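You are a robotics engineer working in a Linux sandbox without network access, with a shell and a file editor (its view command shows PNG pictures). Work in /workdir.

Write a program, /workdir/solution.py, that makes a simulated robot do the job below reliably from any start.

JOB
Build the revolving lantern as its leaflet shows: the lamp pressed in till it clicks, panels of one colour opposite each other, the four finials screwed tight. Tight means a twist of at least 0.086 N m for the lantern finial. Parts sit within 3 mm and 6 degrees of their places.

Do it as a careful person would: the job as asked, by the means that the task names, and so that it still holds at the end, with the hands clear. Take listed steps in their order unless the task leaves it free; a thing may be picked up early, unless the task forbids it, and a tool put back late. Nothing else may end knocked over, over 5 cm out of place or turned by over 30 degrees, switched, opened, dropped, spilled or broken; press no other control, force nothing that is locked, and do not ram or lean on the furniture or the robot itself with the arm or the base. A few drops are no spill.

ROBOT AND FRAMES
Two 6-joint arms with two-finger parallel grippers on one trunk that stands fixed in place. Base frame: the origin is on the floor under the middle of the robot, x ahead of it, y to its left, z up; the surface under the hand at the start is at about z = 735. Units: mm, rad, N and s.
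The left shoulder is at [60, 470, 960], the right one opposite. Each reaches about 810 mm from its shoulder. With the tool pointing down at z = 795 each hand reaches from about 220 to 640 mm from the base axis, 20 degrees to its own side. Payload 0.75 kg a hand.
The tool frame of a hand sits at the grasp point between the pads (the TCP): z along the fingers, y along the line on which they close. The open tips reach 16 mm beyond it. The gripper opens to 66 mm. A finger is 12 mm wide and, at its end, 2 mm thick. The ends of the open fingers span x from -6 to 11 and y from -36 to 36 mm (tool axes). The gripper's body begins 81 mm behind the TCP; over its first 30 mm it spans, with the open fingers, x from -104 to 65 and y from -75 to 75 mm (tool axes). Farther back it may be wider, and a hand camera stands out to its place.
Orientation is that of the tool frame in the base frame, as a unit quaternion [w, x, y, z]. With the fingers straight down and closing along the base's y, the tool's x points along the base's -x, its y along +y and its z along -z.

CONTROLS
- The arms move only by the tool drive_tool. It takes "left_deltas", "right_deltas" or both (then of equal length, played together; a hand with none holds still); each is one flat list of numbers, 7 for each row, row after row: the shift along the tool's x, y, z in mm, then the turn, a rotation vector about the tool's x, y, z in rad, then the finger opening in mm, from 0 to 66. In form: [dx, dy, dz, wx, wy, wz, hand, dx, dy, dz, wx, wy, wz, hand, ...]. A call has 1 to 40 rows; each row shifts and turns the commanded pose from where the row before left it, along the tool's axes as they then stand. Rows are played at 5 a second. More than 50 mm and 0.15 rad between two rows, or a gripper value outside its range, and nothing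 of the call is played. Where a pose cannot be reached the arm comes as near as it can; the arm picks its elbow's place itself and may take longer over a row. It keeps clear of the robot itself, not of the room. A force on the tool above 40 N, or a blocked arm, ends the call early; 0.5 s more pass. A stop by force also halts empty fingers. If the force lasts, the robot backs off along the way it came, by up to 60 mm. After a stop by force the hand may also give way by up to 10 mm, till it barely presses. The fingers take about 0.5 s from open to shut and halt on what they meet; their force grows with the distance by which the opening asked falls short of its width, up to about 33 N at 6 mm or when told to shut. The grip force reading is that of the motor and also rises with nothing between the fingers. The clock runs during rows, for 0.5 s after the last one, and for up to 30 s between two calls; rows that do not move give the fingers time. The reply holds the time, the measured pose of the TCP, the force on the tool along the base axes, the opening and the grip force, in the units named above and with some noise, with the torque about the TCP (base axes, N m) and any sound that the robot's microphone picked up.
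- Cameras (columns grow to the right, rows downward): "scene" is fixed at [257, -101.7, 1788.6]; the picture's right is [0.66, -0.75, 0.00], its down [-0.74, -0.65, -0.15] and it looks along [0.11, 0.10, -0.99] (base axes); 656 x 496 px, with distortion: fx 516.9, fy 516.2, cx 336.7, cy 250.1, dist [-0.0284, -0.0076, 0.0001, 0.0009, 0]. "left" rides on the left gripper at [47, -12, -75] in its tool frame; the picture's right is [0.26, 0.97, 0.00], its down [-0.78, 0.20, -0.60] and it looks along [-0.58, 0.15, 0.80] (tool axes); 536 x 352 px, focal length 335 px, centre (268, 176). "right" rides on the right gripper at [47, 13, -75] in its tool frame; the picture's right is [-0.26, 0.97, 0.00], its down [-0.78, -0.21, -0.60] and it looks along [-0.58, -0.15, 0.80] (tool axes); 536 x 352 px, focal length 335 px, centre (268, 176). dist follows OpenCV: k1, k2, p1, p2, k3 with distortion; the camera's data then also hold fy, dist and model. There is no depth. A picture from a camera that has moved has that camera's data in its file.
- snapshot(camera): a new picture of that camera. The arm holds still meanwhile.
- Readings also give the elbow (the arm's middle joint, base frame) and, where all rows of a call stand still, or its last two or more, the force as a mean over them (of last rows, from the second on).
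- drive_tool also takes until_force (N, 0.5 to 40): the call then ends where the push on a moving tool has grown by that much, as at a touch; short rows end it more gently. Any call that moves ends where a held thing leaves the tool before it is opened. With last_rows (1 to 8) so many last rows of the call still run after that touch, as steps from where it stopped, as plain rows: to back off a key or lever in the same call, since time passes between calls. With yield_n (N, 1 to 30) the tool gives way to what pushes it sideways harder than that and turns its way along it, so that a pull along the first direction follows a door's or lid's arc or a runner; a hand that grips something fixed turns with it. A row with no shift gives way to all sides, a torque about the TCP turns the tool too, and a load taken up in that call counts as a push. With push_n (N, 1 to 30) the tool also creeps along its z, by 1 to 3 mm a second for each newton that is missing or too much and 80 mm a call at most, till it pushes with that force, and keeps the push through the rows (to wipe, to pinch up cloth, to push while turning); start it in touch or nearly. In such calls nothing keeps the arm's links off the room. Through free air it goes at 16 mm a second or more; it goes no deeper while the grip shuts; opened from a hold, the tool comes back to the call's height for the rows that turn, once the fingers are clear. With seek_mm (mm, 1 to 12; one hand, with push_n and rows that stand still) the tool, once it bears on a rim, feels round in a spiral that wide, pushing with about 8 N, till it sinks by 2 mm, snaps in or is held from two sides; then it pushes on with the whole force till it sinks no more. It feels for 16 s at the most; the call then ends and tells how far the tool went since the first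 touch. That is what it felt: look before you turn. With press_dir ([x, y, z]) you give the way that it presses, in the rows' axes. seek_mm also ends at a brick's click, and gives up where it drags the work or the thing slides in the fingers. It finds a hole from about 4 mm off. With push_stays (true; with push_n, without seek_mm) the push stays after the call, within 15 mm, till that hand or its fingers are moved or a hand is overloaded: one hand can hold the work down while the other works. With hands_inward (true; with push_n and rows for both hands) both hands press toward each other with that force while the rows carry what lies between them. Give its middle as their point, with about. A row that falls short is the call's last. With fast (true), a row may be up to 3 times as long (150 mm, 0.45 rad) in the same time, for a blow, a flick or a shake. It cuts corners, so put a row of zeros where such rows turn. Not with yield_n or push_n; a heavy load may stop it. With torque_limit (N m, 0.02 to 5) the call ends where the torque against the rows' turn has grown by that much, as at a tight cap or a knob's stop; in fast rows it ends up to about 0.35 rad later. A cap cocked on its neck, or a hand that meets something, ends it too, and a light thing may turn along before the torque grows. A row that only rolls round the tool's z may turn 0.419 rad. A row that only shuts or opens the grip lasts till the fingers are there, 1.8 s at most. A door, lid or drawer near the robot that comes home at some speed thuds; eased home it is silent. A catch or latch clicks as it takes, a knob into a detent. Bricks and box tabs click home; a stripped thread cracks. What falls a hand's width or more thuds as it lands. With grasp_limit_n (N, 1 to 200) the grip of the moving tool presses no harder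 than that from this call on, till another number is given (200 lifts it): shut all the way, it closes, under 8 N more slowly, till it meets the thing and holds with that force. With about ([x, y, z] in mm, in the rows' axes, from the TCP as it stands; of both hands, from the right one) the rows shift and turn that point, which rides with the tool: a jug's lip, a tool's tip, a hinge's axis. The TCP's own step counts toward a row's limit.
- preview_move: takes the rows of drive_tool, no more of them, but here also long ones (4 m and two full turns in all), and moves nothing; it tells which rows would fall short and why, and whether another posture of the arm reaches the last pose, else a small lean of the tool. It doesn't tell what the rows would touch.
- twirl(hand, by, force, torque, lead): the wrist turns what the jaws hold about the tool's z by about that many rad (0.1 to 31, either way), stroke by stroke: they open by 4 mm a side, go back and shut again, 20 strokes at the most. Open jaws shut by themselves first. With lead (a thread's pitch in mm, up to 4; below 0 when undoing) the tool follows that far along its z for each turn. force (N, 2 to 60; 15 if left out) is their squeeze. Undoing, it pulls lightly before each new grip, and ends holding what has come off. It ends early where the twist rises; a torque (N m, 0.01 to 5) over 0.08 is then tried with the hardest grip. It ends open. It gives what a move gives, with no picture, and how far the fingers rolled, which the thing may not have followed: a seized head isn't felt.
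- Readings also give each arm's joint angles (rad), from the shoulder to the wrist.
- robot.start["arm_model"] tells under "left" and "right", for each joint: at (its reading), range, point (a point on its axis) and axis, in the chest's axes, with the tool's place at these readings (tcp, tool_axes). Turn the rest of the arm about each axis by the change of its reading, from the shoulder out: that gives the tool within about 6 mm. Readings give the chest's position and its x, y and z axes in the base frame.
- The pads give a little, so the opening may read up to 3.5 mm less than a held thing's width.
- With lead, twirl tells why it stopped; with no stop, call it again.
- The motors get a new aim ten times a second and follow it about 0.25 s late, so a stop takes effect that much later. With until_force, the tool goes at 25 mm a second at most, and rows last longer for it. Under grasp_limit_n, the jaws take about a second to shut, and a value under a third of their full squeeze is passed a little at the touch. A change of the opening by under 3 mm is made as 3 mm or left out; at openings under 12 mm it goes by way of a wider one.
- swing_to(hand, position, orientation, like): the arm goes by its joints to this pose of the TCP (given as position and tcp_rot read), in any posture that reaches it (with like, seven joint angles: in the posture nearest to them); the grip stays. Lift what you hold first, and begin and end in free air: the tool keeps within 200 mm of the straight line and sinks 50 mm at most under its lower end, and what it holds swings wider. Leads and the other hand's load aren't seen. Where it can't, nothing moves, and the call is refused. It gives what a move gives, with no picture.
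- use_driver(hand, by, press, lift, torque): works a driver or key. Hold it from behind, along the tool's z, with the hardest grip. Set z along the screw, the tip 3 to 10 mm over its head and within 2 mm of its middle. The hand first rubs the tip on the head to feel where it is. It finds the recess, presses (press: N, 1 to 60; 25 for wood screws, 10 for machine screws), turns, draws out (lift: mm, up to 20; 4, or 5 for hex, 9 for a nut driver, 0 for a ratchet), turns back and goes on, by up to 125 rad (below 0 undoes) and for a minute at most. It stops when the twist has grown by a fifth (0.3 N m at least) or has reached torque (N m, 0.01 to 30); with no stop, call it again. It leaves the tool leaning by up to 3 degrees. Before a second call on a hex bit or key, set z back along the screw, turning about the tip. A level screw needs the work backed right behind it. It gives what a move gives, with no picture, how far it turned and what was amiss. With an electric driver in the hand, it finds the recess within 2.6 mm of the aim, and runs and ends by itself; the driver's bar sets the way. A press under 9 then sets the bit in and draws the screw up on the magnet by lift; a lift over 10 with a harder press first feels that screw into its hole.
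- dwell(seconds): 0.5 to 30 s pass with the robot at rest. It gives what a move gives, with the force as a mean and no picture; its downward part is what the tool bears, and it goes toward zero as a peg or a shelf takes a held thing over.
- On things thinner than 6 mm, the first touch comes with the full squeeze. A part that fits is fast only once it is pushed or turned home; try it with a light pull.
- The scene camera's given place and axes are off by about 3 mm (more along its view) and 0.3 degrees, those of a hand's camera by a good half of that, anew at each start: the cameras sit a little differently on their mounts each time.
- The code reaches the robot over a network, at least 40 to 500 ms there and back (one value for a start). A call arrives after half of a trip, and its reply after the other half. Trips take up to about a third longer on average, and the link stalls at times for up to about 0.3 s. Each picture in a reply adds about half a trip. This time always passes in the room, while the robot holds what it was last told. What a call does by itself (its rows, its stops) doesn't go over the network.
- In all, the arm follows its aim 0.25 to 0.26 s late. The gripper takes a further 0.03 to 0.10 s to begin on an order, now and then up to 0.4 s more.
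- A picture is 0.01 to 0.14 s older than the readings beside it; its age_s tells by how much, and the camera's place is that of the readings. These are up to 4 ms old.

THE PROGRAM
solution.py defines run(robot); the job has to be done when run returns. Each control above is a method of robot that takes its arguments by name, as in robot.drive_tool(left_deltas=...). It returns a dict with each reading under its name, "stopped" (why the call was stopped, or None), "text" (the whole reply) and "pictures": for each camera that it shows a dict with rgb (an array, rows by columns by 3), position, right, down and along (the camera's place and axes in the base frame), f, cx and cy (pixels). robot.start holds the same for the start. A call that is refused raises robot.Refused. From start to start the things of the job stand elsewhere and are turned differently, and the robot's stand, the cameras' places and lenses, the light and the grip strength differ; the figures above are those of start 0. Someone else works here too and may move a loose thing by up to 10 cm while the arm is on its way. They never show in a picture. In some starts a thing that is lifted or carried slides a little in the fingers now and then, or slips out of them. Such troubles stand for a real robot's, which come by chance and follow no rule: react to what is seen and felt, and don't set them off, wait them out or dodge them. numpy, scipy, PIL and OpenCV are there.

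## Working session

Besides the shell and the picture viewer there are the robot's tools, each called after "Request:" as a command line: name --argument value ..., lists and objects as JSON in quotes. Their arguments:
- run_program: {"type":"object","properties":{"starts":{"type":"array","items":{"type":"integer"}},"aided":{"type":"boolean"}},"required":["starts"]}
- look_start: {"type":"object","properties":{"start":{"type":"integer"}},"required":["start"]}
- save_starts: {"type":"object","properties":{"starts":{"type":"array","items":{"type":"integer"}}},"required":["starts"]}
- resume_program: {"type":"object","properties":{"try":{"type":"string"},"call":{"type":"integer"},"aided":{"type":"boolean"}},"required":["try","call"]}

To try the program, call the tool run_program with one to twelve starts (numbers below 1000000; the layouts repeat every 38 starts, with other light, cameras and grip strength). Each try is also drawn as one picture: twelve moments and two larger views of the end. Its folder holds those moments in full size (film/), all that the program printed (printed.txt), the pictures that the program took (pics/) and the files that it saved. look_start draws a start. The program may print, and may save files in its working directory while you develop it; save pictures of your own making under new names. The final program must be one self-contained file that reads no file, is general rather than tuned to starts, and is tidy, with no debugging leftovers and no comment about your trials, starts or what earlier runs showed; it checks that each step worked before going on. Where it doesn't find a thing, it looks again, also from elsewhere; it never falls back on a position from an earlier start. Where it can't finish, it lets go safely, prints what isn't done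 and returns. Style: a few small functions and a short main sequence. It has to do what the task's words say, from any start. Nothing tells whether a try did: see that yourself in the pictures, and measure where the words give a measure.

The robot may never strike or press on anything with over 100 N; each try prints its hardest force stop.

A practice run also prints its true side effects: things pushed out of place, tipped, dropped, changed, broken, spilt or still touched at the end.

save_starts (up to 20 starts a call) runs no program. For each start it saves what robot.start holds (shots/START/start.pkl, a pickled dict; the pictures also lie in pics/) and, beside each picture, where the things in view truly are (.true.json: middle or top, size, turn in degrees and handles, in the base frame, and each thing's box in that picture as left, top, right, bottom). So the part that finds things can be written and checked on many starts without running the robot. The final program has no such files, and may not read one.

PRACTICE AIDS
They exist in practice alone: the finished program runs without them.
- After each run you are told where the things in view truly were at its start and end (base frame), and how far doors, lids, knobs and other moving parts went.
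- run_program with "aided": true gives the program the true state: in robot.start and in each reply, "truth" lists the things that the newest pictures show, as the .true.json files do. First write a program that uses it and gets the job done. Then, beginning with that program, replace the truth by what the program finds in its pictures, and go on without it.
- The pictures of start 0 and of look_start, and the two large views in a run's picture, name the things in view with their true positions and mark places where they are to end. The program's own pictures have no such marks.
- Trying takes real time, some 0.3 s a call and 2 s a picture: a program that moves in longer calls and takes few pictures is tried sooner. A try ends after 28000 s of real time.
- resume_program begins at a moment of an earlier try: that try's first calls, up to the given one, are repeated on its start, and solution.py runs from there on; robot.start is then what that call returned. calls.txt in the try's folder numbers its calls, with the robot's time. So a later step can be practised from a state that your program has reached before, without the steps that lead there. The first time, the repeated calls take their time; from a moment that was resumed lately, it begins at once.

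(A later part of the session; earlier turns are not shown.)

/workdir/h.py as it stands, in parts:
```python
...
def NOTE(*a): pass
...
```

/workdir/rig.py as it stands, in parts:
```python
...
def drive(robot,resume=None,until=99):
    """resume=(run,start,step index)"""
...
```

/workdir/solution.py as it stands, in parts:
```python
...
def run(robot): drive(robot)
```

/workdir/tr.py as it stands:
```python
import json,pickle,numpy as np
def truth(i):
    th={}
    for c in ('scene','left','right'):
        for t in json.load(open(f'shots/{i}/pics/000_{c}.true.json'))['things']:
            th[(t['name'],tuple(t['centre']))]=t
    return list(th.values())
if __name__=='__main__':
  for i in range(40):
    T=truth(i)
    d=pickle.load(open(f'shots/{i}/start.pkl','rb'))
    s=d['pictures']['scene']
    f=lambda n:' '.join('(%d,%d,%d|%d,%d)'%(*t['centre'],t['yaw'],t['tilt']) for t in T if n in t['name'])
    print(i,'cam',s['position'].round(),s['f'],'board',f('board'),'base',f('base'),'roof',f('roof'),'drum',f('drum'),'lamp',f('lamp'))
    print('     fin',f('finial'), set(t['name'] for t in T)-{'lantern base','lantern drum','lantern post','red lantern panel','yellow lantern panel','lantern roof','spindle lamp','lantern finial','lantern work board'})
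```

```bash
cd /workdir; cat src/i_handle.py src/j_pass.py
```

```text
# ---------------------------------------------------------------- taking things up and putting them down

@dataclass
class Grasp:
    arm: Arm
    tool: np.ndarray
    grip: np.ndarray
    width: float
    opening: int


def pinches(thing):
    """(point, bearing of the fingers' faces or None for any, width, cost) for the places to pinch a thing."""
    kind, along = thing.kind, thing.pose[:3, 2]
    if kind is BASE:
        walls = [thing.pose @ turn("z", a) for a in (0, 90, 180, 270)]
        return [(apply(T, (s, 50, 22)), heading(T[:3, 0]), kind.width, abs(s) / 30) for T in walls for s in (0, -18, 18)]
    if thing.upright and kind is POST:
        return [(apply(thing.pose, (0, 0, z)), heading(thing.pose[:3, k]), kind.width, abs(z - 48) / 40)
                for k in (0, 1) for z in (48, 56)]
    if thing.upright and kind is PANEL:
        return [(apply(thing.pose, (s, 0, z)), heading(thing.pose[:3, 0]), kind.width, abs(z - 55) / 40)
                for s in (-34, 34) for z in (55, 75)]
    if thing.upright:
        return [(thing.heart, None, kind.width, 0)]
    places = [(0, kind.width)] + [(-12, 28), (9, 28), (26, 18), (47, 3), (63, 9)] * (kind is LAMP)
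    return [(thing.heart + s * along, heading(along), width, abs(s) / 15) for s, width in places]


def strain(q):
    """How awkward a posture is."""
    return abs(q[3]) / 3 + abs(q[5]) / 12 + max(0, 0.4 - q[4]) * 3 + max(0, 0.95 - q[2]) * 3


def postures(thing, arm, tilts, skews, rolls):
    """(cost, pinch frame, the same without its skew, width, opening) for ways to take the thing, plainest first."""
    options = []
    for point, facing, width, cost in pinches(thing):
        ways = [(b, 0) for b in range(0, 360, 15)] if facing is None else \
            itertools.product((facing, facing + 180), skews)
        for (bearing, skew), tilt, roll in itertools.product(ways, tilts, rolls):
            frame = pointing(point, bearing + skew, tilt, roll)
            q = arm.solve(frame @ shift(z=-10))
            if q is not None:
                options.append((cost + abs(skew) / 20 + abs(tilt) / 45 + abs(roll) / 12 + strain(q), frame,
                                pointing(point, bearing, tilt, roll), width, min(66, round(width + 13 + abs(skew) / 5))))
    return sorted(options, key=lambda o: o[0])


def grasps(shop, thing, arm, tilts, skews=(0,), rolls=(0,), obstacles=None):
    """The grasps that the arm can reach by a free approach, the plainest first."""
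    obstacles = obstacles or shop.obstacles(thing)
    for _, frame, straight, width, opening in postures(thing, arm, tilts, skews, rolls):
        tips = apply(frame, box(6.3, opening / 2 + 2.2, (16, 16)))
        short = (shop.top_at(tips) + 2 - tips[:, 2]).max() / -frame[2, 2]
        for back in (max(short, 6), 13) if short < 13 else ():
            if fits(arm, [frame @ shift(z=-back - d) for d in (0, 23, 46, 70)], opening, obstacles, thing):
                yield Grasp(arm, frame @ shift(z=-back), inv(straight @ shift(z=-back)) @ thing.pose, width, opening)
                break


def fits(arm, poses, opening, obstacles, thing=None):
    """Whether the arm reaches each pose with its gripper clear; only its tips may come close to a top or the thing."""
    gripper = gripper_shape(arm.side, opening)
    return all(arm.solve(T, 0.01) is not None for T in poses) and all(
        clearance(gripper, T, obstacles[2:], 5) > 4 and clearance(gripper, T, obstacles[:2], 5) > 1.2
        and (thing is None or clearance(gripper, T, [thing.body], 5) > 1) for T in poses)


def site(shop):
    """Where the lantern is built: on the board, close to the right arm and in view of the left."""
    y = max(BOARD[0, 1] + 78, -215 - shop.bench.pose[1, 3])
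    return pose(apply(shop.bench.pose, (max(BOARD[0, 0] + 78, 335 - shop.bench.pose[0, 3]), y, 0)),
                shop.bench.pose[:3, :3])


def landings(shop, thing, grasp, attitude):
    """(cost, pose) for the free, level places where the grasp can set the thing down, the handiest first."""
    arm, kind, obstacles, options = grasp.arm, thing.kind, shop.obstacles(thing), []
    spots = apply(shop.bench.pose, [(x, y, 0) for x in range(-50, 300, 25) for y in range(-720, 120, 25)])
    spots[:, 2] = shop.top_at(spots)
    obstacles += [(TOWER, site(shop))] * (arm is shop.right)
    around = obstacles[2:]
    for shape, at in around:
        spots = spots[shape.depth(apply(inv(at), spots + 8 * UP)) > 38]
    outward = (spots - SHOULDER["right"]) * (1, 1, 0)
    far = np.linalg.norm(outward, axis=1)
    for yaw in range(0, 360, 15):
        T = turn("z", yaw) @ attitude
        T = shift(*-apply(T, kind.heart)[:2], -apply(T, kind.shape.corners)[:, 2].min()) @ T
        foot = spots[:, None] + apply(T, kind.shape.corners[::5]) + unit(apply(T, kind.shape.corners[::5])) * 12
        level = (np.ptp(shop.top_at(foot), axis=1) == 0) & (apply(inv(shop.bench.pose), foot)[..., 0].min(1) > -76)
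        wrist = apply(T @ inv(grasp.grip), (0, 0, -HAND)) + spots - SHOULDER[arm.side]
        cost = np.abs(far - 370) / 70 + np.abs(spots[:, 1] + 480) / 200
        if T[2, 2] < 0.5:
            cost += np.abs(unit(outward) @ T[:3, 2] - np.where(far < 440, 1, -1))
        options += [(c, pose(s) @ T) for c, s, w in zip(cost[level], spots[level], wrist[level]) if w @ w < 592 ** 2]
    for cost, T in sorted(options, key=lambda o: o[0]):
        tool = T @ inv(grasp.grip)
        q = arm.solve(tool, 0.02)
        way = [tool, shift(z=45) @ tool, tool @ shift(z=-35), tool @ shift(z=-70)]
        if q is not None and strain(q) < 0.9 and clearance(kind.shape, T, around) > 26 \
                and clearance(kind.shape, shift(z=12) @ T, obstacles[1:2]) > 11 and fits(arm, way, grasp.opening, obstacles):
            yield cost, T


def raising_grasps(shop, thing, obstacles=None):
    """Grasps of a lying thing at half a right angle, from its top end, so that it can be set on its foot."""
    for grasp in grasps(shop, thing, shop.right, (45, -45), obstacles=obstacles):
        if abs(angle(grasp.tool[:3, 2], -thing.pose[:3, 2]) - 45) < 9 and grasp.width == thing.kind.width:
            yield grasp


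def plan_standing_up(shop, thing):
    for grasp in raising_grasps(shop, thing):
        for _, goal in landings(shop, thing, grasp, np.eye(4)):
            return grasp, goal
    return None


def plan_fetching(shop, thing):
    """Any grasp, and a place from which the right arm gets on better."""
    skews = (0, 10, -10, 20, -20, 32, -32, 45, -45) + ((60, -60, 75, -75, 90) if thing.kind is FINIAL else ())
    attitude, obstacles = np.eye(4) if thing.upright else turn("y", 90), shop.obstacles(thing)
    for arm in (shop.right, shop.left):
        ways = grasps(shop, thing, arm, (0, 15, -15, 30, -30, 45, -45, 53, -52, 60), skews, (0, 12, -12, 24, -24))
        for grasp in itertools.islice(ways, 20):
            for _, goal in itertools.islice(landings(shop, thing, grasp, attitude), 12):
                there = Thing(thing.kind, goal)
                if arm is shop.right and not there.upright:
                    onward = raising_grasps(shop, there, obstacles)
                else:
                    onward = grasps(shop, there, shop.right, (0, 20, -20) if arm is shop.left else (0,), obstacles=obstacles)
                if any(onward):
                    return grasp, goal
    raise NoWay(f"no way to take the {thing.kind.name}")


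def reach_and_close(arm, thing, tool, width, within):
    """Go in along the fingers and shut them; if they don't meet the thing's width, go back."""
    before, opening = arm.pose, arm.opening
    try:
        arm.line(tool @ shift(z=-28))
        arm.line(tool, step=8)
        arm.settle(tool, within, 3)
        arm.set_opening(0, grasp_limit_n=thing.kind.squeeze)
        if not max(width - 6, 0.4) < arm.width < width + 9:
            raise Trouble(f"the fingers missed the {thing.kind.name}")
    except Trouble:
        arm.set_opening(opening)
        arm.line(before)
        raise


def pick(shop, thing, grasp):
    arm, heart = grasp.arm, thing.heart
    shop.travel(arm, grasp.tool @ shift(z=-70), grasp.opening, rest=1)
    if not shop.confirm(arm.view(), thing):
        raise Trouble(f"the {thing.kind.name} isn't where it was")
    tool = pose((thing.heart - heart) * (1, 1, 0)) @ grasp.tool
    reach_and_close(arm, thing, tool, grasp.width, 1.3)
    slip = inv(arm.pose) @ tool[:, 3]
    arm.held, arm.grip = thing, shift(slip[0], 0, slip[2]) @ grasp.grip


def let_go(arm, opening, back=70):
    arm.held = None
    arm.set_opening(opening)
    arm.line(arm.pose @ shift(z=-back))


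def put_down(shop, arm, T, opening):
    shop.travel(arm, shift(z=45) @ T @ inv(arm.grip), rest=1)
    before = arm.grip
    arm.check_grip(arm.view())
    tool = T @ inv(arm.grip)
    if arm.solve(tool) is None:
        tool = T @ inv(before)
    arm.line(shift(z=8) @ tool)
    arm.line(shift(z=-0.5) @ tool, step=4, trust=0)
    thing = arm.held
    let_go(arm, opening)
    thing.pose = T


def carry(shop, thing, grasp, goal):
    pick(shop, thing, grasp)
    grasp.arm.line(grasp.arm.pose @ shift(z=-70), step=15)
    put_down(shop, grasp.arm, goal, grasp.opening)


def unload(shop, arm):
    """Set what the hand holds down at a free place."""
    thing = arm.held
    grasp = Grasp(arm, arm.pose, arm.grip, arm.width, min(66, round(arm.width + 14)))
    attitude = np.eye(4) if thing.upright and thing.kind not in (POST, PANEL) else thing.kind.rests[-1]
    for _, goal in landings(shop, thing, grasp, attitude):
        return put_down(shop, arm, goal, grasp.opening)
    raise NoWay(f"no place to put the {thing.kind.name}")


def plumb_grasp(shop, thing):
    """A grasp from straight above that will still be free when the lantern has grown, or None."""
    obstacles = shop.obstacles(thing) + [(TOWER, site(shop))] * (thing.kind in (ROOF, FINIAL))
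    return next(grasps(shop, thing, shop.right, (0,), obstacles=obstacles), None) if thing.upright else None


def in_the_way(shop, thing):
    return clearance(BASE.shape, site(shop), [thing.body], 60) < 22


def next_move(shop, thing):
    """The carry that brings the thing closer to standing within the right arm's reach; None once it does."""
    if thing.upright:
        handy = angle(thing.pose[:3, 2], UP) < 4 and plumb_grasp(shop, thing) and not in_the_way(shop, thing)
        return None if handy else plan_fetching(shop, thing)
    return plan_standing_up(shop, thing) or plan_fetching(shop, thing)


def make_handy(shop, thing):
    """Stand the thing up where the right hand can take it from straight above."""
    for arm in shop.arms:
        if arm.held:
            unload(shop, arm)
    for _ in range(6):
        shop.locate(thing)
        move = next_move(shop, thing)
        if move is None:
            return
        carry(shop, thing, *move)
    raise Trouble(f"the {thing.kind.name} didn't come to stand")


def plan_base_move(shop, base):
    for grasp in grasps(shop, base, shop.right, (0, 15, 30, -15, 45, -30), (0, 15, -15, 30, -30)):
        for yaw in sorted(range(0, 360, 90), key=lambda a: abs(wrap(a - heading(base.pose[:3, 0])))):
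            goal = site(shop) @ turn("z", yaw)
            way = [shift(z=up) @ goal @ inv(grasp.grip) for up in (0, 45)]
            if fits(shop.right, way, grasp.opening, shop.obstacles(base)):
                return grasp, goal
    raise Trouble("no way to take the base")


# ---------------------------------------------------------------- from the racks to the right hand

MEETINGS = [(400, -130, 900), (340, -130, 900), (420, -180, 900), (330, -60, 900)]


def top_grips(kind):
    """Poses of a post or a panel in the hand that holds it by its top, the straight ones first."""
    height, yaws = (98, range(0, 360, 90)) if kind is POST else (100, (0, 180))
    return [inv(pointing((0, 0, height), yaw, tilt)) for tilt in (0, 12, -12, 24, -24) for yaw in yaws]


def meeting(shop, thing, left_grip, right_grip, opening, apart):
    """A pose of the thing at which both hands can hold it at once, or None."""
    (left, right), options = shop.arms, []
    if clearance(gripper_shape("left", opening), inv(left_grip), [(gripper_shape("right", opening), inv(right_grip))]) < apart:
        return None
    for point, yaw in itertools.product(MEETINGS, range(0, 360, 15)):
        T = pose(point) @ turn("z", yaw)
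        postures_ = [arm.solve(T @ inv(grip) @ shift(z=-back), 0.1 - back / 1000)
                     for arm, grip in ((left, left_grip), (right, right_grip)) for back in (0, 70)]
        if all(q is not None for q in postures_):
            options.append((strain(postures_[0]) + strain(postures_[2]), T, postures_[0], postures_[2]))
    for _, T, left_joints, right_joints in sorted(options, key=lambda o: o[0])[:8]:
        there = left.bodies(left_joints, opening)[:2]
        if min(clearance(*body, there) for body in right.bodies(right_joints, opening)[:2]) > apart - 1 \
                and all(clearance(*body, shop.obstacles(thing)) > 20 for body in there + [(thing.kind.shape, T)]):
            return T
    return None


def plan_passing(shop, thing, grips):
    """A grasp by the left hand from which the right hand can take the thing with one of the grips."""
    obstacles, opening = shop.obstacles(thing), thing.kind.width + 13
    for skews, tilt in itertools.product(((0,), (6, -6), (12, -12), (18, -18)), (-68, 75, -60, 68, -52, 60, -45, 52, -38)):
        for grasp in grasps(shop, thing, shop.left, (tilt,), skews):
            if fits(shop.left, [shift(z=up) @ grasp.tool for up in (15, 30)], grasp.opening, obstacles) \
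                    and any(meeting(shop, thing, grasp.grip, grip, opening, 11) is not None for grip in grips):
                return grasp
    raise NoWay(f"no way to pass the {thing.kind.name} from hand to hand")


def pass_over(shop, thing, seats):
    """The left hand takes the thing by its side and gives it to the right hand, which takes it by its top."""
    (left, right), opening = shop.arms, thing.kind.width + 13

    def effort(grip):
        ways = [right.solve(shop.base.pose @ seat @ inv(grip), 0.05) for seat in seats]
        return min([strain(q) for q in ways if q is not None], default=99) + angle(grip[:3, 2], -UP) / 20

    grips = sorted((grip for grip in top_grips(thing.kind) if effort(grip) < 9), key=effort)
    if left.held is not thing:
        pick(shop, thing, plan_passing(shop, thing, grips))
        left.line(shift(z=30) @ left.pose, step=8)
    meetings = ((grip, meeting(shop, thing, left.grip, grip, opening, apart)) for apart in (11, 7) for grip in grips)
    grip, T = next((m for m in meetings if m[1] is not None), (None, None))
    if T is None:
        raise NoWay(f"the hands can't meet at the {thing.kind.name}")
    shop.travel(left, T @ inv(left.grip))
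    shop.travel(right, thing.pose @ inv(grip) @ shift(z=-60), opening, rest=1)
    if not left.check_grip(right.view(), (3, 3, 3, 1.5, 3, 1.5), left.bodies()[:1]):
        raise Trouble(f"the {thing.kind.name} doesn't show in the left hand")
    reach_and_close(right, thing, thing.pose @ inv(grip), thing.kind.width, 1)
    right.hold(thing)
    let_go(left, opening + 8)
```

```bash
cd /workdir; cat src/k_fit.py src/l_screw.py src/m_main.py; cat h.py rig.py last.sh show.py ed.py
```

```text
# ---------------------------------------------------------------- fitting parts to the lantern

ON_BOARD = (2.5, 2.5, 0.7, 0.4, 0.4, 1.5)
PECKS = [(0, 0)] * 3 + [tuple(r * circle(1, 0, 8)[k, :2]) for r in (1.3, 2.6) for k in (0, 4, 2, 6, 1, 5, 3, 7)]


def frame_of(shop):
    """The base and the parts that sit firmly on it, as one thing."""
    parts = [t for t in shop.mounted() if t.kind in (BASE, POST, ROOF)]
    shape = Shape([s for t in parts for s in moved(t.seat, t.kind.shape.solids)],
                  [line for t in parts for line in moved(t.seat, t.kind.shape.lines)])
    return Thing(Kind("lantern", shape, BASE.marks, BASE.rests, heart=BASE.heart), shop.base.pose), parts


def find_lantern(shop):
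    """Measure where the lantern stands, with a free hand; if it has been moved, hunt for it."""
    (lantern, parts), before, things = frame_of(shop), shop.base.pose, shop.things
    arms = [arm for arm in shop.arms[::-1] if not arm.held][:1]
    for distance, span in ((330, 30), (480, 140)):
        view = shop.look_at(apply(before, (0, 0, 80)), distance, arms or None)
        lantern.pose = search(view, lantern.kind, lantern.kind.rests, before[:3, 3], span)[0][1]
        lantern.pose = lantern.pose @ turn("z", 90 * round(heading((inv(lantern.pose) @ before)[:3, 0]) / 90))
        found, _ = refine([view], [(lantern, pose(lantern.heart), (5, 5, 1, 0.5, 0.5, 4))],
                          [t.body for t in shop.resting(*parts) if t.seat is None])
        if found[0] > 0.45:
            return shop.move_lantern(lantern.pose)
    raise Trouble("the lantern wasn't found")


def side_view(shop, point, bearing):
    """A picture by the left hand that looks across the lantern, about along the bearing."""
    left, around = shop.left, shop.obstacles() + shop.right.bodies()
    options = [(abs(wrap(heading(tool_at("left", q)[:3, 2]) - bearing)) / 20 + strain(q) + d / 50, q)
               for d in (220, 270, 330) for q in shop.viewpoints(left, point, d, (30, 42))]
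    for _, q in sorted(options, key=lambda o: o[0]):
        if shop.room(left, q, around, 66) >= 30:
            if np.abs(q - left.joints).max() > 0.1:
                shop.travel(left, tool_at("left", q), 66.0, rest=1)
            return left.view()
    raise Trouble("no view from the side")


def measure(shop, *views):
    """Fit the part in the right hand, and the lantern, to the views and a new one by that hand."""
    arm, (lantern, parts) = shop.right, frame_of(shop)
    views, around = [arm.view(), *views], [t.body for t in shop.resting(*parts)]
    if not arm.check_grip(views[0], around=around + [lantern.body]):
        raise Trouble(f"the {arm.held.kind.name} sits askew in the hand")
    part = Thing(arm.held.kind, arm.held.pose)
    found, _ = refine(views, [(part, arm.pose, IN_HAND), (lantern, pose(lantern.heart), ON_BOARD)], around)
    if found[1] < 0.4:
        raise Trouble("the lantern isn't where it was")
    arm.held.pose = part.pose
    arm.hold(arm.held)
    shop.move_lantern(lantern.pose)


def tool_over(shop, seat, up, aside=(0, 0)):
    return shop.base.pose @ shift(*aside, up) @ seat @ inv(shop.right.grip)


def height_over(shop, seat):
    return (inv(shop.base.pose @ seat) @ shop.right.held.pose)[2, 3]


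def easiest(shop, seat, step):
    """The seat, turned by so many steps that it suits the right arm best."""
    def effort(seat):
        q = shop.right.solve(tool_over(shop, seat, 0))
        return 99 if q is None else strain(q)

    return min((seat @ turn("z", a) for a in range(0, 360, step)), key=effort)


def lower_home(shop, seat):
    """Lower the part till it bears on its seat; if it sticks, press a little harder. Gives whether it got there."""
    for press in (3, 5):
        shop.right.line(tool_over(shop, seat, -press), step=8, trust=0)
        measure(shop)
        NOTE("seated", gap(tool_over(shop, seat, 0), shop.right.pose))
        if height_over(shop, seat) < 2.2:
            return True
    return False


def press_home(shop, seat):
    """Press harder and harder till a click is heard. Gives whether it was."""
    arm = shop.right
    for press in range(2, 19, 2):
        if any("snap" in sound or "click" in sound for sound in arm.sounds):
            return True
        arm.line(tool_over(shop, seat, -press), step=4, trust=0)
        NOTE("press", press, gap(tool_over(shop, seat, 0), arm.pose))
    return False


def set_in(shop, seat, entry, probe, finish=lower_home, bearing=None, above=30):
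    """Feel the part in the right hand into its seat, which it begins to enter `entry` mm above it.

    The left hand watches along the bearing; without one, only once the part has missed.
    """
    arm = shop.right

    def look():
        mouth = apply(shop.base.pose @ seat, (0, 0, entry + 15))
        measure(shop, *[side_view(shop, mouth, bearing)] if bearing is not None else [])

    shop.travel(arm, tool_over(shop, seat, entry + above), rest=1)
    look()
    arm.sounds.clear()
    for aside in PECKS:
        arm.line(tool_over(shop, seat, entry + 5, aside), step=10)
        look()
        arm.line(tool_over(shop, seat, entry - probe, aside), step=3, trust=0)
        NOTE("peck", np.round(aside, 1), gap(tool_over(shop, seat, entry - probe), arm.pose))
        if height_over(shop, seat) < entry - min(probe, entry) / 2 and finish(shop, seat):
            return
        bearing = bearing or -60
    arm.line(tool_over(shop, seat, entry + above), step=10)
    raise Trouble(f"the {arm.held.kind.name} didn't go in")


def check_seated(shop, part):
    around = [t.body for t in shop.resting(part)]
    found, T = best_fit(shop.right.view(), part, pose(part.heart), (2, 2, 2, 2, 2, 2), around, (0, -5, -11))
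    NOTE("left", part.kind.name, round(found, 2), gap(part.pose, T))


def release(shop, seat, back=60):
    """Take the push off the part, leave it in its seat and see that it stays there."""
    arm, part = shop.right, shop.right.held
    arm.line(arm.pose, trust=0)
    let_go(arm, min(66, part.kind.width + 13), back)
    shop.mount(part, seat)
    check_seated(shop, part)


# ---------------------------------------------------------------- screwing a finial down

WRIST_SWING = 2.7
FREE_RUN, MOST_RUN = 25, 70
TIGHT = 0.15


def grip_anew(shop):
    """Open, swing the wrist back and shut on the finial again, with the tips just clear of the roof."""
    arm = shop.right

    def level():
        T = shop.base.pose @ pointing(np.r_[apply(inv(shop.base.pose), arm.pose[:3, 3])[:2], 164.5], 0)
        return tool_at("right", np.r_[joints_for("right", T)[:5], arm.joints[5]])

    arm.opening, T = 32.0, level()
    arm.line(T, rest=1)
    arm.roll(-WRIST_SWING - arm.read[5])
    arm.settle(pose(T[:3, 3], level()[:3, :3]), 1.5, 2)
    arm.set_opening(0)
    if arm.width < 14:
        raise Trouble("the fingers lost the finial")
    arm.line(shift(z=-3) @ arm.pose, trust=0)


def come_back_to(shop, finial):
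    """Take hold of a finial that is on its stud already."""
    arm = shop.right
    find_lantern(shop)
    grips = [finial.pose @ pointing((0, 0, 20.5), bearing) for bearing in range(0, 360, 15)]
    tool = min(grips, key=lambda T: strain(joints_for("right", T)))
    shop.travel(arm, tool @ shift(z=-50), 32.0, rest=1)
    found, T = best_fit(arm.view(), finial, pose(finial.heart), (3, 3, 2, 1, 1, 1), drops=(0, -4))
    if found < 0.35:
        raise Trouble("the finial isn't on its stud")
    reach_and_close(arm, finial, pose(gap(finial.pose, T)[:3] * (1, 1, 0)) @ tool, FINIAL.width, 1)
    arm.line(shift(z=-3) @ arm.pose, trust=0)


def screw_tight(shop):
    """Turn the finial stroke by stroke till the wrist's torque stands well above that of its free run."""
    arm, turned, free, rise = shop.right, 0, [], [0] * 8
    while turned < MOST_RUN:
        if arm.read[5] > WRIST_SWING - 0.2 or min(rise[-8:]) > 0.03:
            grip_anew(shop)
            rise.append(0)
        by = 0.1 if rise[-1] > 0.06 else 1.8 if turned < FREE_RUN and len(free) > 2 else 0.25
        by = min(by, WRIST_SWING - arm.read[5])
        arm.roll(by)
        turned += by
        free.append(arm.twist)
        rise.append(arm.twist - np.median(free))
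        NOTE("roll", round(turned, 2), round(arm.twist, 2), arm.width, apply(inv(shop.base.pose @ shop.newest.seat), arm.pose[:3, 3]))
        if np.mean(rise[-2:]) > TIGHT or np.mean(rise[-8:]) > 0.75 * TIGHT:
            return
    raise Trouble("the finial doesn't get tight")


# ---------------------------------------------------------------- the steps of the job

def survey(shop):
    base, _ = find_bench_and_base(shop)
    if not calibrate(shop, base):
        raise Trouble("the views of the base disagree")
    find_loose_parts(shop)
    shop.things[9:] = sorted(shop.things[9:], key=lambda t: np.linalg.norm(t.heart - SHOULDER["right"]))


def set_base(shop):
    base = shop.base
    if shop.right.held is base:
        put_down(shop, shop.right, min((site(shop) @ turn("z", a) for a in range(0, 360, 90)),
                                       key=lambda T: angle(T[:3, 0], base.pose[:3, 0])), 27)
    for thing in shop.loose(ROOF, DRUM, LAMP, FINIAL):
        if in_the_way(shop, thing):
            make_handy(shop, thing)
    shop.locate(base, [shop.right])
    if np.linalg.norm(gap(base.pose, site(shop))[:2]) > 15 or abs(wrap(heading(base.pose[:3, 0]), 90)) > 8:
        carry(shop, base, *plan_base_move(shop, base))
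        shop.locate(base, [shop.right])
    base.pose = base.pose @ turn("z", -90 * round(heading(base.pose[:3, 0]) / 90))
    base.seat = np.eye(4)


def lay_out(shop):
    """Stand the loose parts within reach; one that is hemmed in by the racks waits till they are empty."""
    for thing in shop.loose(ROOF, DRUM, LAMP, FINIAL):
        try:
            make_handy(shop, thing)
        except NoWay as why:
            print("for now:", why)
    sight_racks(shop)


def take_from_above(shop, kind):
    thing, arm = shop.loose(kind)[0], shop.right
    if arm.held is not thing:
        make_handy(shop, thing)
        pick(shop, thing, plumb_grasp(shop, thing))
        arm.line(shift(z=50) @ arm.pose, step=12)
    return thing


def fit_lamp(shop):
    take_from_above(shop, LAMP)
    seat = easiest(shop, shift(z=12.5), 15)
    set_in(shop, seat, 7.7, 5, press_home)
    release(shop, seat, 90)


def fit_drum(shop):
    take_from_above(shop, DRUM)
    seat = easiest(shop, shift(z=41), 15)
    set_in(shop, seat, 10.5, 7, above=75)
    release(shop, seat)


def free_seat(shop, kind, seats):
    taken = [t.seat[:2, 3] for t in shop.mounted() if t.kind is kind]
    return next(s for s in seats if all(np.linalg.norm(s[:2, 3] - place) > 9 for place in taken))


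def fit_post(shop):
    post = shop.loose(POST)[0]
    seat = free_seat(shop, POST, [turn("z", a) @ shift(50, 50, 31) @ turn("z", 180) for a in (0, 90, 180, 270)])
    if shop.right.held is not post:
        pass_over(shop, post, [seat])
    set_in(shop, seat, 18, 6)
    release(shop, seat)


def fit_panel(shop):
    panel = shop.loose(PANEL)[0]
    seat = free_seat(shop, PANEL, [turn("z", a) @ shift(0, 50, 31) for a in ((180, 0) if panel.red else (90, 270))])
    if shop.right.held is not panel:
        pass_over(shop, panel, [seat, seat @ turn("z", 180)])
    seat = easiest(shop, seat, 180)
    set_in(shop, seat, 105, 9, bearing=-80 if panel.red else -35)
    release(shop, seat)


def fit_roof(shop):
    take_from_above(shop, ROOF)
    seat = easiest(shop, shift(z=136), 90)
    set_in(shop, seat, 16, 7, bearing=-60)
    release(shop, seat)


def start_finial(shop):
    finial = take_from_above(shop, FINIAL)
    seat = free_seat(shop, FINIAL, [turn("z", a) @ shift(50, 50, 144) for a in (0, 180, 90, 270)])
    set_in(shop, easiest(shop, seat @ shift(z=4.2), 15), 3.8, 6)
    shop.mount(finial, seat)


def tighten_finial(shop):
    finial, arm = shop.newest, shop.right
    if arm.held is not finial:
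        come_back_to(shop, finial)
    arm.held = None
    screw_tight(shop)
    arm.opening = 32.0
    arm.line(arm.pose, rest=1)
    arm.line(arm.pose @ shift(z=-60))
    check_seated(shop, finial)


STEPS = [("find the parts", survey), ("set the base ready", set_base), ("lay out the parts", lay_out),
         ("press in the lamp", fit_lamp), ("hang the drum", fit_drum), *[("set in a post", fit_post)] * 4,
         *[("slide in a panel", fit_panel)] * 4, ("lay on the roof", fit_roof),
         *[("put a finial on", start_finial), ("screw a finial tight", tighten_finial)] * 4]


def back_off(shop):
    """After trouble: empty hands open and draw back, and a hand that holds a part lifts it."""
    for arm in shop.arms[::-1]:
        if shop.room(arm, arm.joints, shop.obstacles() + shop.other(arm).bodies()) < 12:
            with contextlib.suppress(Trouble):
                if not arm.held:
                    arm.set_opening(min(66, max(arm.width + 14, 32)))
                arm.line(shift(z=40) @ arm.pose if arm.held else arm.pose @ shift(z=-50), step=12)


def attempt(shop, step, tries=4):
    for _ in range(tries):
        try:
            step(shop)
            return True
        except Trouble as trouble:
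            print("trouble:", trouble)
            NOTE("TROUBLE", trouble)
            back_off(shop)
    return False


def run(robot):
    shop, steps = Workshop(robot), list(STEPS)
    while steps and attempt(shop, steps[0][1]):
        steps.pop(0)
    shop.park(*shop.arms)
    print("not done: " + ", ".join(name for name, _ in steps) if steps else "the lantern is built")
import sys,pickle,glob,json,time,os
sys.path.insert(0,'/workdir')
for _f in sorted(glob.glob('/workdir/src/*.py')): exec(compile(open(_f).read(),_f,'exec'))
def NOTE(*a): pass
np.set_printoptions(precision=2,suppress=True,linewidth=170)
from mont import mont
def draw(view,things,s=2,gamma=.8,roi=None,around=(),col=(0,255,0),blind=False):
    im=(view.layers['light'][...,::-1]/255.)**(2*gamma)*255
    if blind: im[view.blind]*=[1.8,1,1]
    im=cv2.resize(im.clip(0,255).astype(np.uint8),None,fx=s,fy=s,interpolation=cv2.INTER_CUBIC)
    for t in things:
        i=showing(view,t,[o.body for o in things if o is not t]+list(around))
        if len(i):
          for u in view.project(apply(t.pose,t.kind.shape.points[i])):
            x,y=np.round((u+.5)*s-.5).astype(int); im[max(y,0):y+2,max(x,0):x+2]=col
    if roi: x,y,w,h=[int(a*s) for a in roi]; im=im[max(y,0):y+h,max(x,0):x+w]
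    return im
def desc(T): return '(%.1f %.1f %.1f | yaw %.1f lean %.1f>%.0f)'%(*T[:3,3],heading(T[:3,0]),angle(T[:3,2],UP),heading(T[:3,2]))
"""dev harness: logging robot, state save/restore"""
import sys; sys.path.insert(0,'/workdir')
import h
from h import *
class Log:
    def __init__(s,robot): s.r=robot; s.start=robot.start; s.Refused=robot.Refused; s.n=0; s.t=robot.start.get('time_s',0); s.npic=0; s.truth=None
    def __getattr__(s,name):
        def call(**k):
            r=getattr(s.r,name)(**k); s.n+=1; s.t=r.get('time_s',s.t)
            if r.get('truth'): s.truth=r['truth']
            extra={a:b for a,b in r.items() if not a.startswith(('left','right','chest')) and a not in('text','pictures','time_s','truth','stops so far') and not a.startswith('stopped in') and b}
            if extra: say('  >>',name,extra)
            open('replies.txt','a').write('#%d %s %s\n%s\n'%(s.n,name,{a:(b if 'deltas' not in a else len(b)//7) for a,b in k.items()},r['text']))
            return r
        return call
LOG=None; VIEWS=[]
def say(*a): print('[%d %.0fs]'%(LOG.n,LOG.t),*a,file=open('log.txt','a'))
_vi=View.__init__
def _init(self,picture,camera,hand=()):
    _vi(self,picture,camera,hand); self.picture=picture; self.no=LOG.n if LOG else 0
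View.__init__=_init
def pack(shop): return dict(n=LOG.n,newest=shop.things.index(shop.newest) if shop.newest else None,things=[(t.kind.name,t.pose,{k:v for k,v in vars(t).items() if k not in('kind','pose')}) for t in shop.things],bench=None if shop.bench is None else shop.bench.pose,shift=shop.scene_shift,
    arms=[dict(offsets=a.offsets,mount=a.mount,opening=a.opening,held=shop.things.index(a.held) if a.held else None,grip=a.grip,aim=a.aim,read=a.read,width=a.width) for a in shop.arms])
KINDS={k.name:k for k in (BASE,ROOF,DRUM,LAMP,FINIAL,POST,PANEL,BENCH,RACKS)}
def unpack(shop,d):
    shop.things=[Thing(KINDS[n],T) for n,T,_ in d['things']]; shop.bench=Thing(BENCH,d['bench']); shop.scene_shift=d['shift']
    for t,e in zip(shop.things,d['things']): vars(t).update(e[2])
    if d.get('newest') is not None: shop.newest=shop.things[d['newest']]
    for a,e in zip(shop.arms,d['arms']): vars(a).update(e); a.held=None if e['held'] is None else shop.things[e['held']]
def save(shop,tag): pickle.dump(pack(shop),open('state_%s.pkl'%tag,'wb')); say('SAVED',tag)
SHOP=[None]
h.NOTE=lambda *a: say('NOTE',*[x*[1,1,1,57.3,57.3,57.3] if np.shape(x)==(6,) else x for x in a],SHOP[0].right.reply['right_contact_force'])
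def keep(view,tag,things=(),around=()):
    if LOG is None: return
    os.makedirs('v',exist_ok=True); name='v/%04d_%s'%(view.no,tag)
    pickle.dump(dict(picture={k:v for k,v in view.picture.items() if k!='rgb'},png=cv2.imencode('.jpg',view.picture['rgb'],[1,97,cv2.IMWRITE_JPEG_SAMPLING_FACTOR,cv2.IMWRITE_JPEG_SAMPLING_FACTOR_444])[1],camera=view.camera,hand=[(round(2*np.abs(s.corners[:,1]).min()-1),T) for s,T in view.hand],state=pack(SHOP[0]),things=[(t.kind.name,t.pose) for t in things]),open(name+'.pkl','wb'))
class R0: start=pickle.load(open('/workdir/shots/0/start.pkl','rb'))
def loadview(f):
    d=pickle.load(open(f,'rb')); d['picture']['rgb']=cv2.imdecode(d['png'],1)
    v=View(d['picture'],d['camera'],[(finger_shape(w),T) for w,T in d['hand']])
    for s,T in v.hand: v.blind|=v.covered(moved(T,fingers(d['hand'][0][0],root=box(27,(4,32),(-46,-50)))),2)
    shop=Workshop(R0)
    if d['state']['bench'] is not None: unpack(shop,d['state'])
    things=[Thing(frame_of(shop)[0].kind if n=='lantern' else KINDS[n],T) for n,T in d['things']]
    return v,shop,things
_refine=h.refine
def refine_(views,free,around=(),*a,**k):
    before=[t.pose for t,_,_ in free]; r=_refine(views,free,around,*a,**k)
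    if LOG and sys._getframe(1).f_code.co_name!='best_fit':
        for v in views: keep(v,free[0][0].kind.name.replace(' ',''),[t for t,_,_ in free],around)
        say('  fit v%s'%[v.no for v in views],'; '.join('%s %.2f %s d%s'%(t.kind.name,q,desc(t.pose),(inv(F)[:3,:3]@(t.heart-apply(b,t.kind.heart))).round(1)) for (t,F,_),q,b in zip(free,r[0],before)))
    return r
h.refine=refine_
_bf=h.best_fit
def bf(view,thing,frame,slack,around=(),drops=(0,)):
    f,T=_bf(view,thing,frame,slack,around,drops)
    if LOG: keep(view,'b'+thing.kind.name,[Thing(thing.kind,T)]); say('  fit v%d %s %.2f %s d%s'%(view.no,thing.kind.name,f,desc(T),(apply(T,thing.kind.heart)-thing.heart).round(1)))
    return f,T
h.best_fit=bf
_search=h.search
def search_(view,kind,*a,**k):
    r=_search(view,kind,*a,**k)
    if LOG:
        say('  search v%d'%view.no,kind.name,' '.join('%.2f'%s for s,_ in r[:4]),desc(r[0][1]))
        if r[0][0]<.55 or view.size[0]>600: keep(view,'s'+kind.name,[Thing(kind,r[0][1])])
    return r
h.search=search_
def begin(robot,state=None,n=0):
    global LOG
    LOG=Log(robot); LOG.n=n; shop=Workshop(LOG); SHOP[0]=shop
    if state: unpack(shop,pickle.load(open(glob.glob('/workdir/runs/%03d_*/state_%s.pkl'%state)[0],'rb')))
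    return shop
def of(shop,kind): return [t for t in shop.things if t.kind is kind]

import functools,traceback
def brief(x):
    if isinstance(x,Thing): return x.kind.name+str(x.heart.round(0))
    if isinstance(x,Arm): return x.side
    if isinstance(x,Grasp): return 'G(%s %s tilt%.0f w%.0f)'%(x.arm.side,x.tool[:3,3].round(1),angle(x.tool[:3,2],-UP),x.width)
    if isinstance(x,np.ndarray) and x.shape==(4,4): return desc(x)
    if isinstance(x,(tuple,list)) and len(x)>=3: return '..'
    if isinstance(x,(tuple,list)): return '('+', '.join(map(brief,x))+')'
    if isinstance(x,Workshop): return ''
    return str(x)[:60]
def trace(*names):
    for name in names:
        def w(f,name=name):
            @functools.wraps(f)
            def g(*a,**k):
                say('>',name,*map(brief,a),*['%s=%s'%(n,brief(v)) for n,v in k.items()]); t0=time.process_time()
                try: r=f(*a,**k)
                except Trouble as e: say('!',name,e); raise
                say('<',name,brief(r),*['%s w%.1f f%.0f'%(x.side,x.width,x.reply[x.side+'_gripper_force']) for x in a if isinstance(x,Arm)],'cpu%.0f'%(time.process_time()-t0)); return r
            return g
        setattr(h,name,w(getattr(h,name)))

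def drive(robot,resume=None,until=99):
    """resume=(run,start,step index)"""
    global LOG
    shop=begin(robot); k=0
    if resume:
        d=pickle.load(open('/workdir/runs/%03d_start%d/state_%d.pkl'%resume,'rb')); unpack(shop,d); LOG.n=d['n']; k=resume[2]
    trace('pick','next_move','plan_base_move','plan_passing')
    f=h.fit_arms
    def fa(*a):
        r=f(*a); FA[:]=[desc(r[0]),r[1].round(1)]; return r
    h.fit_arms=fa
    try:
        while k<min(until,len(STEPS)):
            say('=== STEP',k,STEPS[k][0],'cpu',round(time.process_time()))
            ok=attempt(shop,STEPS[k][1])
            if k==0: say('cal',*FA,[np.degrees(a.offsets).round(1) for a in shop.arms],[(t.kind.name,t.heart.round()) for t in shop.things[8:]])
            if not ok: say('FAILED',STEPS[k][0]); break
            k+=1; save(shop,k)
        if k>=len(STEPS): shop.park(*shop.arms); say('DONE')
    except Exception:
        say('CRASH',traceback.format_exc())
FA=[]
#!/bin/bash
# usage: last.sh run-prefix [grep -v pattern]; env N W
d=$(ls -dt /workdir/runs/$1*/ | head -1); echo $d; grep -Ev "${2:-  search|  fit|NOTE roll|SAVED}" $d/log.txt | cut -c1-${W:-220} | tail -${N:-60}
from rig import *
# usage: show.py run cols scale first last [glob]  -> v/a.png
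d=sorted(glob.glob('/workdir/runs/%s*/'%sys.argv[1]))[-1]; cols,scale=int(sys.argv[2]),float(sys.argv[3])
want=[[int(x) for x in a.split('-')] for a in sys.argv[4].split(',')]
fs=[f for f in sorted(glob.glob(d+'v/*%s*.pkl'%(sys.argv[5] if len(sys.argv)>5 else ''))) if any(w[0]<=int(f.split('/')[-1][:4])<=w[-1] for w in want)][-16:]
ims=[]
for f in fs:
    v,shop,things=loadview(f); im=draw(v,things,2); im=cv2.resize(im,None,fx=scale,fy=scale,interpolation=cv2.INTER_AREA); cv2.putText(im,f.split('/')[-1][:-4],(3,14),0,.5,(0,255,0),1); ims.append(im)
mont(ims,'/workdir/v/a.png',cols)
def sub(p,*pairs):
    p='/workdir/'+p; s=open(p).read()
    for a,b in pairs:
        assert a in s,(p,a); s=s.replace(a,b)
    open(p,'w').write(s)
def cut(p,a,b,new):
    p='/workdir/'+p; s=open(p).read(); i=s.index(a); j=s.index(b,i) if b else len(s)
    open(p,'w').write(s[:i]+new+s[j:])
```

```bash
cd /workdir; cat > build.py <<'EOF'
"""python build.py [dev]  -> solution.py (self-contained, or the dev stub)"""
import glob,re,sys,ast
if len(sys.argv)>1:
    open('/workdir/solution.py','w').write("import sys; sys.path.insert(0,'/workdir')\nfrom rig import *\ndef run(robot): drive(robot%s)\n"%(''.join(','+a for a in sys.argv[2:])))
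else:
    s=''.join(open(f).read() for f in sorted(glob.glob('/workdir/src/*.py')))
    s=''.join(l for l in s.splitlines(True) if not l.lstrip().startswith('NOTE('))
    ast.parse(s); open('/workdir/solution.py','w').write(s); open('/workdir/final_candidate.py','w').write(s)
    print(len(s.splitlines()),'lines; longest',max(map(len,s.splitlines())))
EOF
python build.py; python build.py dev; cat solution.py; cat t3.py; nproc; free -m; ls runs | tail -5; du -sh runs; df -h /workdir | tail -1
```

```text
1697 lines; longest 131
import sys; sys.path.insert(0,'/workdir')
from rig import *
def run(robot): drive(robot)
from h import *
from tr import truth
class R:
    start=pickle.load(open('shots/0/start.pkl','rb'))
def world(i):
    shop=Workshop(R); TT=truth(i)
    P=sorted([t['centre'] for t in TT if 'post' in t['name']],key=lambda c:c[1]); Q=sorted([t['centre'] for t in TT if 'panel' in t['name']])
    yaw=np.median([t['yaw'] for t in TT if 'panel' in t['name']])+90
    B=shift(Q[-1][0],Q[-1][1],744)@turn('z',yaw)@shift(-246.5,-90.2); shop.bench=Thing(BENCH,B)
    shop.things=[Thing(POST,B@T) for T in POST_HOLDERS]+[Thing(PANEL,B@T) for T in PANEL_HOLDERS]
    for k in (BASE,ROOF,DRUM,LAMP,FINIAL):
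        for t in TT:
            if t['name'].endswith(k.name):
                tilt=t['tilt'] if t['tilt']>45 else 0
                T=pose(t['centre'])@turn('z',t['yaw'])@turn('y',90 if 70<tilt<100 else tilt)@pose(-k.shape.middle); th=Thing(k,T)
                th.pose=shift(z=shop.top_at(apply(T,k.shape.corners)).max()-apply(T,k.shape.corners)[:,2].min())@T; shop.things.append(th)
    return shop
def handy(shop,t):
    o=t.kind.name[0]
    try:
        for n in range(5):
            m=next_move(shop,t)
            if m is None: break
            o+=' %s%d'%(m[0].arm.side[0].upper(),angle(m[0].tool[:3,2],-UP)+.5)+('w%d'%m[0].width if m[0].width!=t.kind.width else ''); t.pose=m[1]
        else: o+=' LOOP'
    except Trouble as e: o+=' FAIL'
    return o
if __name__=='__main__':
  for i in list(map(int,sys.argv[1:])) or range(38):
    shop=world(i); out=[]; t0=time.time(); base=shop.things[8]
    loose=sorted(shop.things[9:],key=lambda t:np.linalg.norm(t.heart-SHOULDER['right']))
    first=[t for t in loose if in_the_way(shop,t)]
    out+=[handy(shop,t) for t in first]
    try: g,base.pose=plan_base_move(shop,base); out.append('BASE %d'%angle(g.tool[:3,2],-UP))
    except Trouble: out.append('BASE FAIL')
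    out+=[handy(shop,t) for t in loose if t not in first]
    print(i,'|'.join(out),'%.0fs'%(time.time()-t0),flush=True)
2
               total        used        free      shared  buff/cache   available
Mem:            3984         256        3822          13          57        3727
Swap:              0           0           0
023_start3
024_start3
025_start3
026_start0
026_start1
386M	runs
/dev/vda        252G  1.9G   80G   3% /
```

Request:
run_program --starts '[0,1,2,3]'

```text
start 0: the program ran to its end; ended at 1088 s after 579 calls; force stops 0; side effects: lantern panel1 is still touched; picture: runs/027_start0/film.png
truly, at the start (base frame, mm): lantern base middle [438.0, -57.0, 759.0], turned 101.0 degrees; lantern drum middle [302.0, -241.0, 775.0], turned -69.0 degrees; lantern post middle [314.0, 205.0, 815.0], turned -88.0 degrees; lantern post middle [316.0, 155.0, 815.0], turned -88.0 degrees; lantern post middle [317.0, 105.0, 815.0], turned -88.0 degrees; lantern post middle [319.0, 55.0, 815.0], turned -88.0 degrees; red lantern panel middle [419.0, 148.0, 795.0], turned -88.0 degrees; yellow lantern panel middle [515.0, 151.0, 795.0], turned -88.0 degrees; red lantern panel middle [467.0, 150.0, 795.0], turned -88.0 degrees; yellow lantern panel middle [563.0, 152.0, 795.0], turned -88.0 degrees; lantern roof middle [555.0, -274.0, 760.0], turned 97.0 degrees; spindle lamp middle [371.0, 122.0, 758.0], turned -115.0 degrees; lantern finial middle [350.0, -174.0, 753.0], turned 50.0 degrees; lantern finial middle [617.0, -156.0, 753.0], turned 111.0 degrees; lantern finial middle [614.0, -111.0, 753.0], turned 147.0 degrees; lantern work board middle [557.0, -33.0, 749.0], turned -88.0 degrees
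truly, at the end (base frame, mm): lantern base middle [331.0, -189.0, 759.0], turned 76.0 degrees; lantern drum middle [331.0, -190.0, 816.0], turned -39.0 degrees; lantern post middle [391.0, -153.0, 826.0], turned 165.0 degrees; lantern post middle [295.0, -128.0, 826.0], turned -103.0 degrees; lantern post middle [269.0, -226.0, 826.0], turned -15.0 degrees; lantern post middle [367.0, -250.0, 826.0], turned 76.0 degrees; red lantern panel middle [318.0, -238.0, 826.0], turned 166.0 degrees; yellow lantern panel middle [298.0, -183.0, 1053.0], turned 84.0 degrees; red lantern panel middle [343.0, -141.0, 826.0], turned 165.0 degrees; yellow lantern panel middle [563.0, 153.0, 795.0], turned -88.0 degrees; lantern roof middle [555.0, -274.0, 760.0], turned 97.0 degrees; spindle lamp middle [331.0, -189.0, 805.0], turned -94.0 degrees; lantern finial middle [412.0, -564.0, 747.0], turned -124.0 degrees; lantern finial middle [435.0, -411.0, 747.0], turned 144.0 degrees; lantern finial middle [406.0, -365.0, 747.0], turned -160.0 degrees; lantern finial middle [614.0, -106.0, 753.0], turned 96.0 degrees
trouble: the finial didn't come to stand
trouble: the finial slipped from the right hand
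for now: no way to take the finial
for now: no way to take the lamp
trouble: the lantern isn't where it was
trouble: the lantern isn't where it was
trouble: the lantern isn't where it was
trouble: the lantern isn't where it was

start 1: the program ran to its end; ended at 1102 s after 715 calls; force stops 0; side effects: none; picture: runs/027_start1/film.png
truly, at the start (base frame, mm): lantern base middle [532.0, -6.0, 759.0], turned -92.0 degrees; lantern drum middle [304.0, -284.0, 773.0], turned 125.0 degrees; lantern post middle [378.0, 246.0, 815.0], turned -92.0 degrees; lantern post middle [376.0, 196.0, 815.0], turned -92.0 degrees; lantern post middle [374.0, 146.0, 815.0], turned -92.0 degrees; lantern post middle [372.0, 96.0, 815.0], turned -92.0 degrees; red lantern panel middle [479.0, 182.0, 795.0], turned -92.0 degrees; yellow lantern panel middle [574.0, 177.0, 795.0], turned -92.0 degrees; red lantern panel middle [527.0, 179.0, 795.0], turned -92.0 degrees; yellow lantern panel middle [622.0, 175.0, 795.0], turned -92.0 degrees; lantern roof middle [533.0, -255.0, 760.0], turned -42.0 degrees; spindle lamp middle [456.0, 94.0, 758.0], turned 7.0 degrees; lantern finial middle [382.0, -209.0, 753.0], turned -10.0 degrees; lantern finial middle [427.0, -87.0, 753.0], turned 88.0 degrees; lantern finial middle [650.0, -64.0, 753.0], turned 43.0 degrees; lantern finial middle [334.0, 44.0, 753.0], turned 3.0 degrees
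truly, at the end (base frame, mm): lantern base middle [356.0, -96.0, 759.0], turned -152.0 degrees; lantern drum middle [356.0, -95.0, 816.0], turned 111.0 degrees; lantern post middle [424.0, -117.0, 826.0], turned 117.0 degrees; lantern post middle [377.0, -28.0, 827.0], turned -152.0 degrees; lantern post middle [289.0, -75.0, 826.0], turned -63.0 degrees; lantern post middle [335.0, -163.0, 826.0], turned 28.0 degrees; red lantern panel middle [312.0, -118.0, 826.0], turned 117.0 degrees; yellow lantern panel middle [333.0, -51.0, 826.0], turned 27.0 degrees; red lantern panel middle [401.0, -72.0, 826.0], turned 118.0 degrees; yellow lantern panel middle [379.0, -140.0, 826.0], turned -153.0 degrees; lantern roof middle [355.0, -95.0, 896.0], turned 27.0 degrees; lantern finial middle [424.0, -117.0, 900.0], turned -155.0 degrees; lantern finial middle [424.0, -377.0, 747.0], turned -3.0 degrees; lantern finial middle [493.0, -480.0, 747.0], turned -83.0 degrees; lantern finial middle [466.0, -525.0, 747.0], turned -178.0 degrees; lantern work board middle [602.0, -9.0, 749.0], turned -93.0 degrees
trouble: the right wrist was stopped: stopped in row 1 (right hand): the held thing left the tool; the commanded pose is now the measured one
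trouble: the right wrist was stopped: stopped in row 5 (right hand): the held thing left the tool; the commanded pose is now the measured one
trouble: the right wrist was stopped: stopped in row 5 (right hand): the held thing left the tool; the commanded pose is now the measured one
trouble: the right wrist was stopped: stopped in row 5 (right hand): the held thing left the tool; the commanded pose is now the measured one

start 2: the program ran to its end; ended at 900 s after 562 calls; force stops 0; side effects: none; picture: runs/027_start2/film.png
truly, at the start (base frame, mm): lantern base middle [549.0, -5.0, 759.0], turned -27.0 degrees; lantern drum middle [403.0, -32.0, 775.0], turned 36.0 degrees; lantern post middle [365.0, 205.0, 815.0], turned -90.0 degrees; lantern post middle [365.0, 155.0, 815.0], turned -90.0 degrees; lantern post middle [365.0, 105.0, 815.0], turned -90.0 degrees; lantern post middle [364.0, 55.0, 815.0], turned -90.0 degrees; red lantern panel middle [468.0, 144.0, 795.0], turned -90.0 degrees; yellow lantern panel middle [564.0, 144.0, 795.0], turned -90.0 degrees; red lantern panel middle [516.0, 144.0, 795.0], turned -90.0 degrees; yellow lantern panel middle [612.0, 144.0, 795.0], turned -90.0 degrees; lantern roof middle [499.0, -210.0, 760.0], turned -178.0 degrees; spindle lamp middle [294.0, -216.0, 753.0], turned 170.0 degrees; lantern finial middle [430.0, -99.0, 753.0], turned 152.0 degrees; lantern finial middle [318.0, -306.0, 753.0], turned 125.0 degrees; lantern finial middle [345.0, -259.0, 753.0], turned 85.0 degrees; lantern finial middle [529.0, -333.0, 744.0], turned -162.0 degrees
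truly, at the end (base frame, mm): lantern base middle [371.0, -215.0, 759.0], turned 0.0 degrees; lantern drum middle [371.0, -216.0, 816.0], turned 35.0 degrees; lantern post middle [421.0, -166.0, 827.0], turned 180.0 degrees; lantern post middle [321.0, -165.0, 826.0], turned -90.0 degrees; lantern post middle [320.0, -265.0, 826.0], turned -1.0 degrees; lantern post middle [420.0, -266.0, 826.0], turned 90.0 degrees; red lantern panel middle [371.0, -265.0, 826.0], turned 179.0 degrees; yellow lantern panel middle [321.0, -215.0, 826.0], turned 89.0 degrees; red lantern panel middle [371.0, -165.0, 826.0], turned 179.0 degrees; yellow lantern panel middle [421.0, -216.0, 826.0], turned -91.0 degrees; lantern roof middle [371.0, -216.0, 896.0], turned -91.0 degrees; lantern finial middle [389.0, -488.0, 747.0], turned -111.0 degrees; lantern finial middle [484.0, -112.0, 753.0], turned -159.0 degrees; lantern finial middle [416.0, -538.0, 747.0], turned -122.0 degrees; lantern work board middle [599.0, -41.0, 749.0], turned -90.0 degrees; lantern leaflet middle [798.0, -42.0, 877.0], turned -90.0 degrees
trouble: the fingers lost the finial
trouble: the finial isn't on its stud
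trouble: the finial isn't on its stud
trouble: the finial isn't on its stud

start 3: the program ran to its end; ended at 774 s after 486 calls; force stops 0; side effects: lantern panel1 is still touched; picture: runs/027_start3/film.png
truly, at the start (base frame, mm): lantern base middle [504.0, -116.0, 759.0], turned 3.0 degrees; lantern drum middle [311.0, -127.0, 775.0], turned -42.0 degrees; lantern post middle [355.0, 194.0, 815.0], turned -90.0 degrees; lantern post middle [355.0, 144.0, 815.0], turned -90.0 degrees; lantern post middle [355.0, 94.0, 815.0], turned -90.0 degrees; lantern post middle [356.0, 44.0, 815.0], turned -90.0 degrees; red lantern panel middle [458.0, 135.0, 795.0], turned -90.0 degrees; yellow lantern panel middle [554.0, 136.0, 795.0], turned -90.0 degrees; red lantern panel middle [506.0, 136.0, 795.0], turned -90.0 degrees; yellow lantern panel middle [602.0, 136.0, 795.0], turned -90.0 degrees; lantern roof middle [590.0, -302.0, 760.0], turned 37.0 degrees; spindle lamp middle [405.0, -53.0, 758.0], turned -150.0 degrees; lantern finial middle [319.0, -9.0, 753.0], turned 115.0 degrees; lantern finial middle [425.0, 64.0, 753.0], turned 127.0 degrees; lantern finial middle [334.0, -309.0, 753.0], turned -89.0 degrees; lantern finial middle [435.0, -360.0, 744.0], turned -146.0 degrees
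truly, at the end (base frame, mm): lantern base middle [351.0, -234.0, 759.0], turned 13.0 degrees; lantern drum middle [351.0, -234.0, 816.0], turned 30.0 degrees; lantern post middle [388.0, -174.0, 826.0], turned -168.0 degrees; lantern post middle [291.0, -197.0, 826.0], turned -76.0 degrees; lantern post middle [313.0, -294.0, 826.0], turned 13.0 degrees; lantern post middle [410.0, -272.0, 826.0], turned 103.0 degrees; red lantern panel middle [362.0, -283.0, 826.0], turned -167.0 degrees; yellow lantern panel middle [315.0, -244.0, 1017.0], turned 95.0 degrees; red lantern panel middle [340.0, -185.0, 826.0], turned -168.0 degrees; yellow lantern panel middle [602.0, 136.0, 795.0], turned -90.0 degrees; lantern roof middle [589.0, -302.0, 760.0], turned 37.0 degrees; lantern finial middle [405.0, -371.0, 747.0], turned -91.0 degrees; lantern finial middle [481.0, -474.0, 747.0], turned -33.0 degrees; lantern finial middle [435.0, -471.0, 747.0], turned -142.0 degrees; lantern finial middle [431.0, -425.0, 747.0], turned -57.0 degrees; lantern work board middle [592.0, -49.0, 749.0], turned -90.0 degrees
trouble: the lantern isn't where it was
trouble: the lantern isn't where it was
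trouble: the lantern isn't where it was
trouble: the lantern isn't where it was
```

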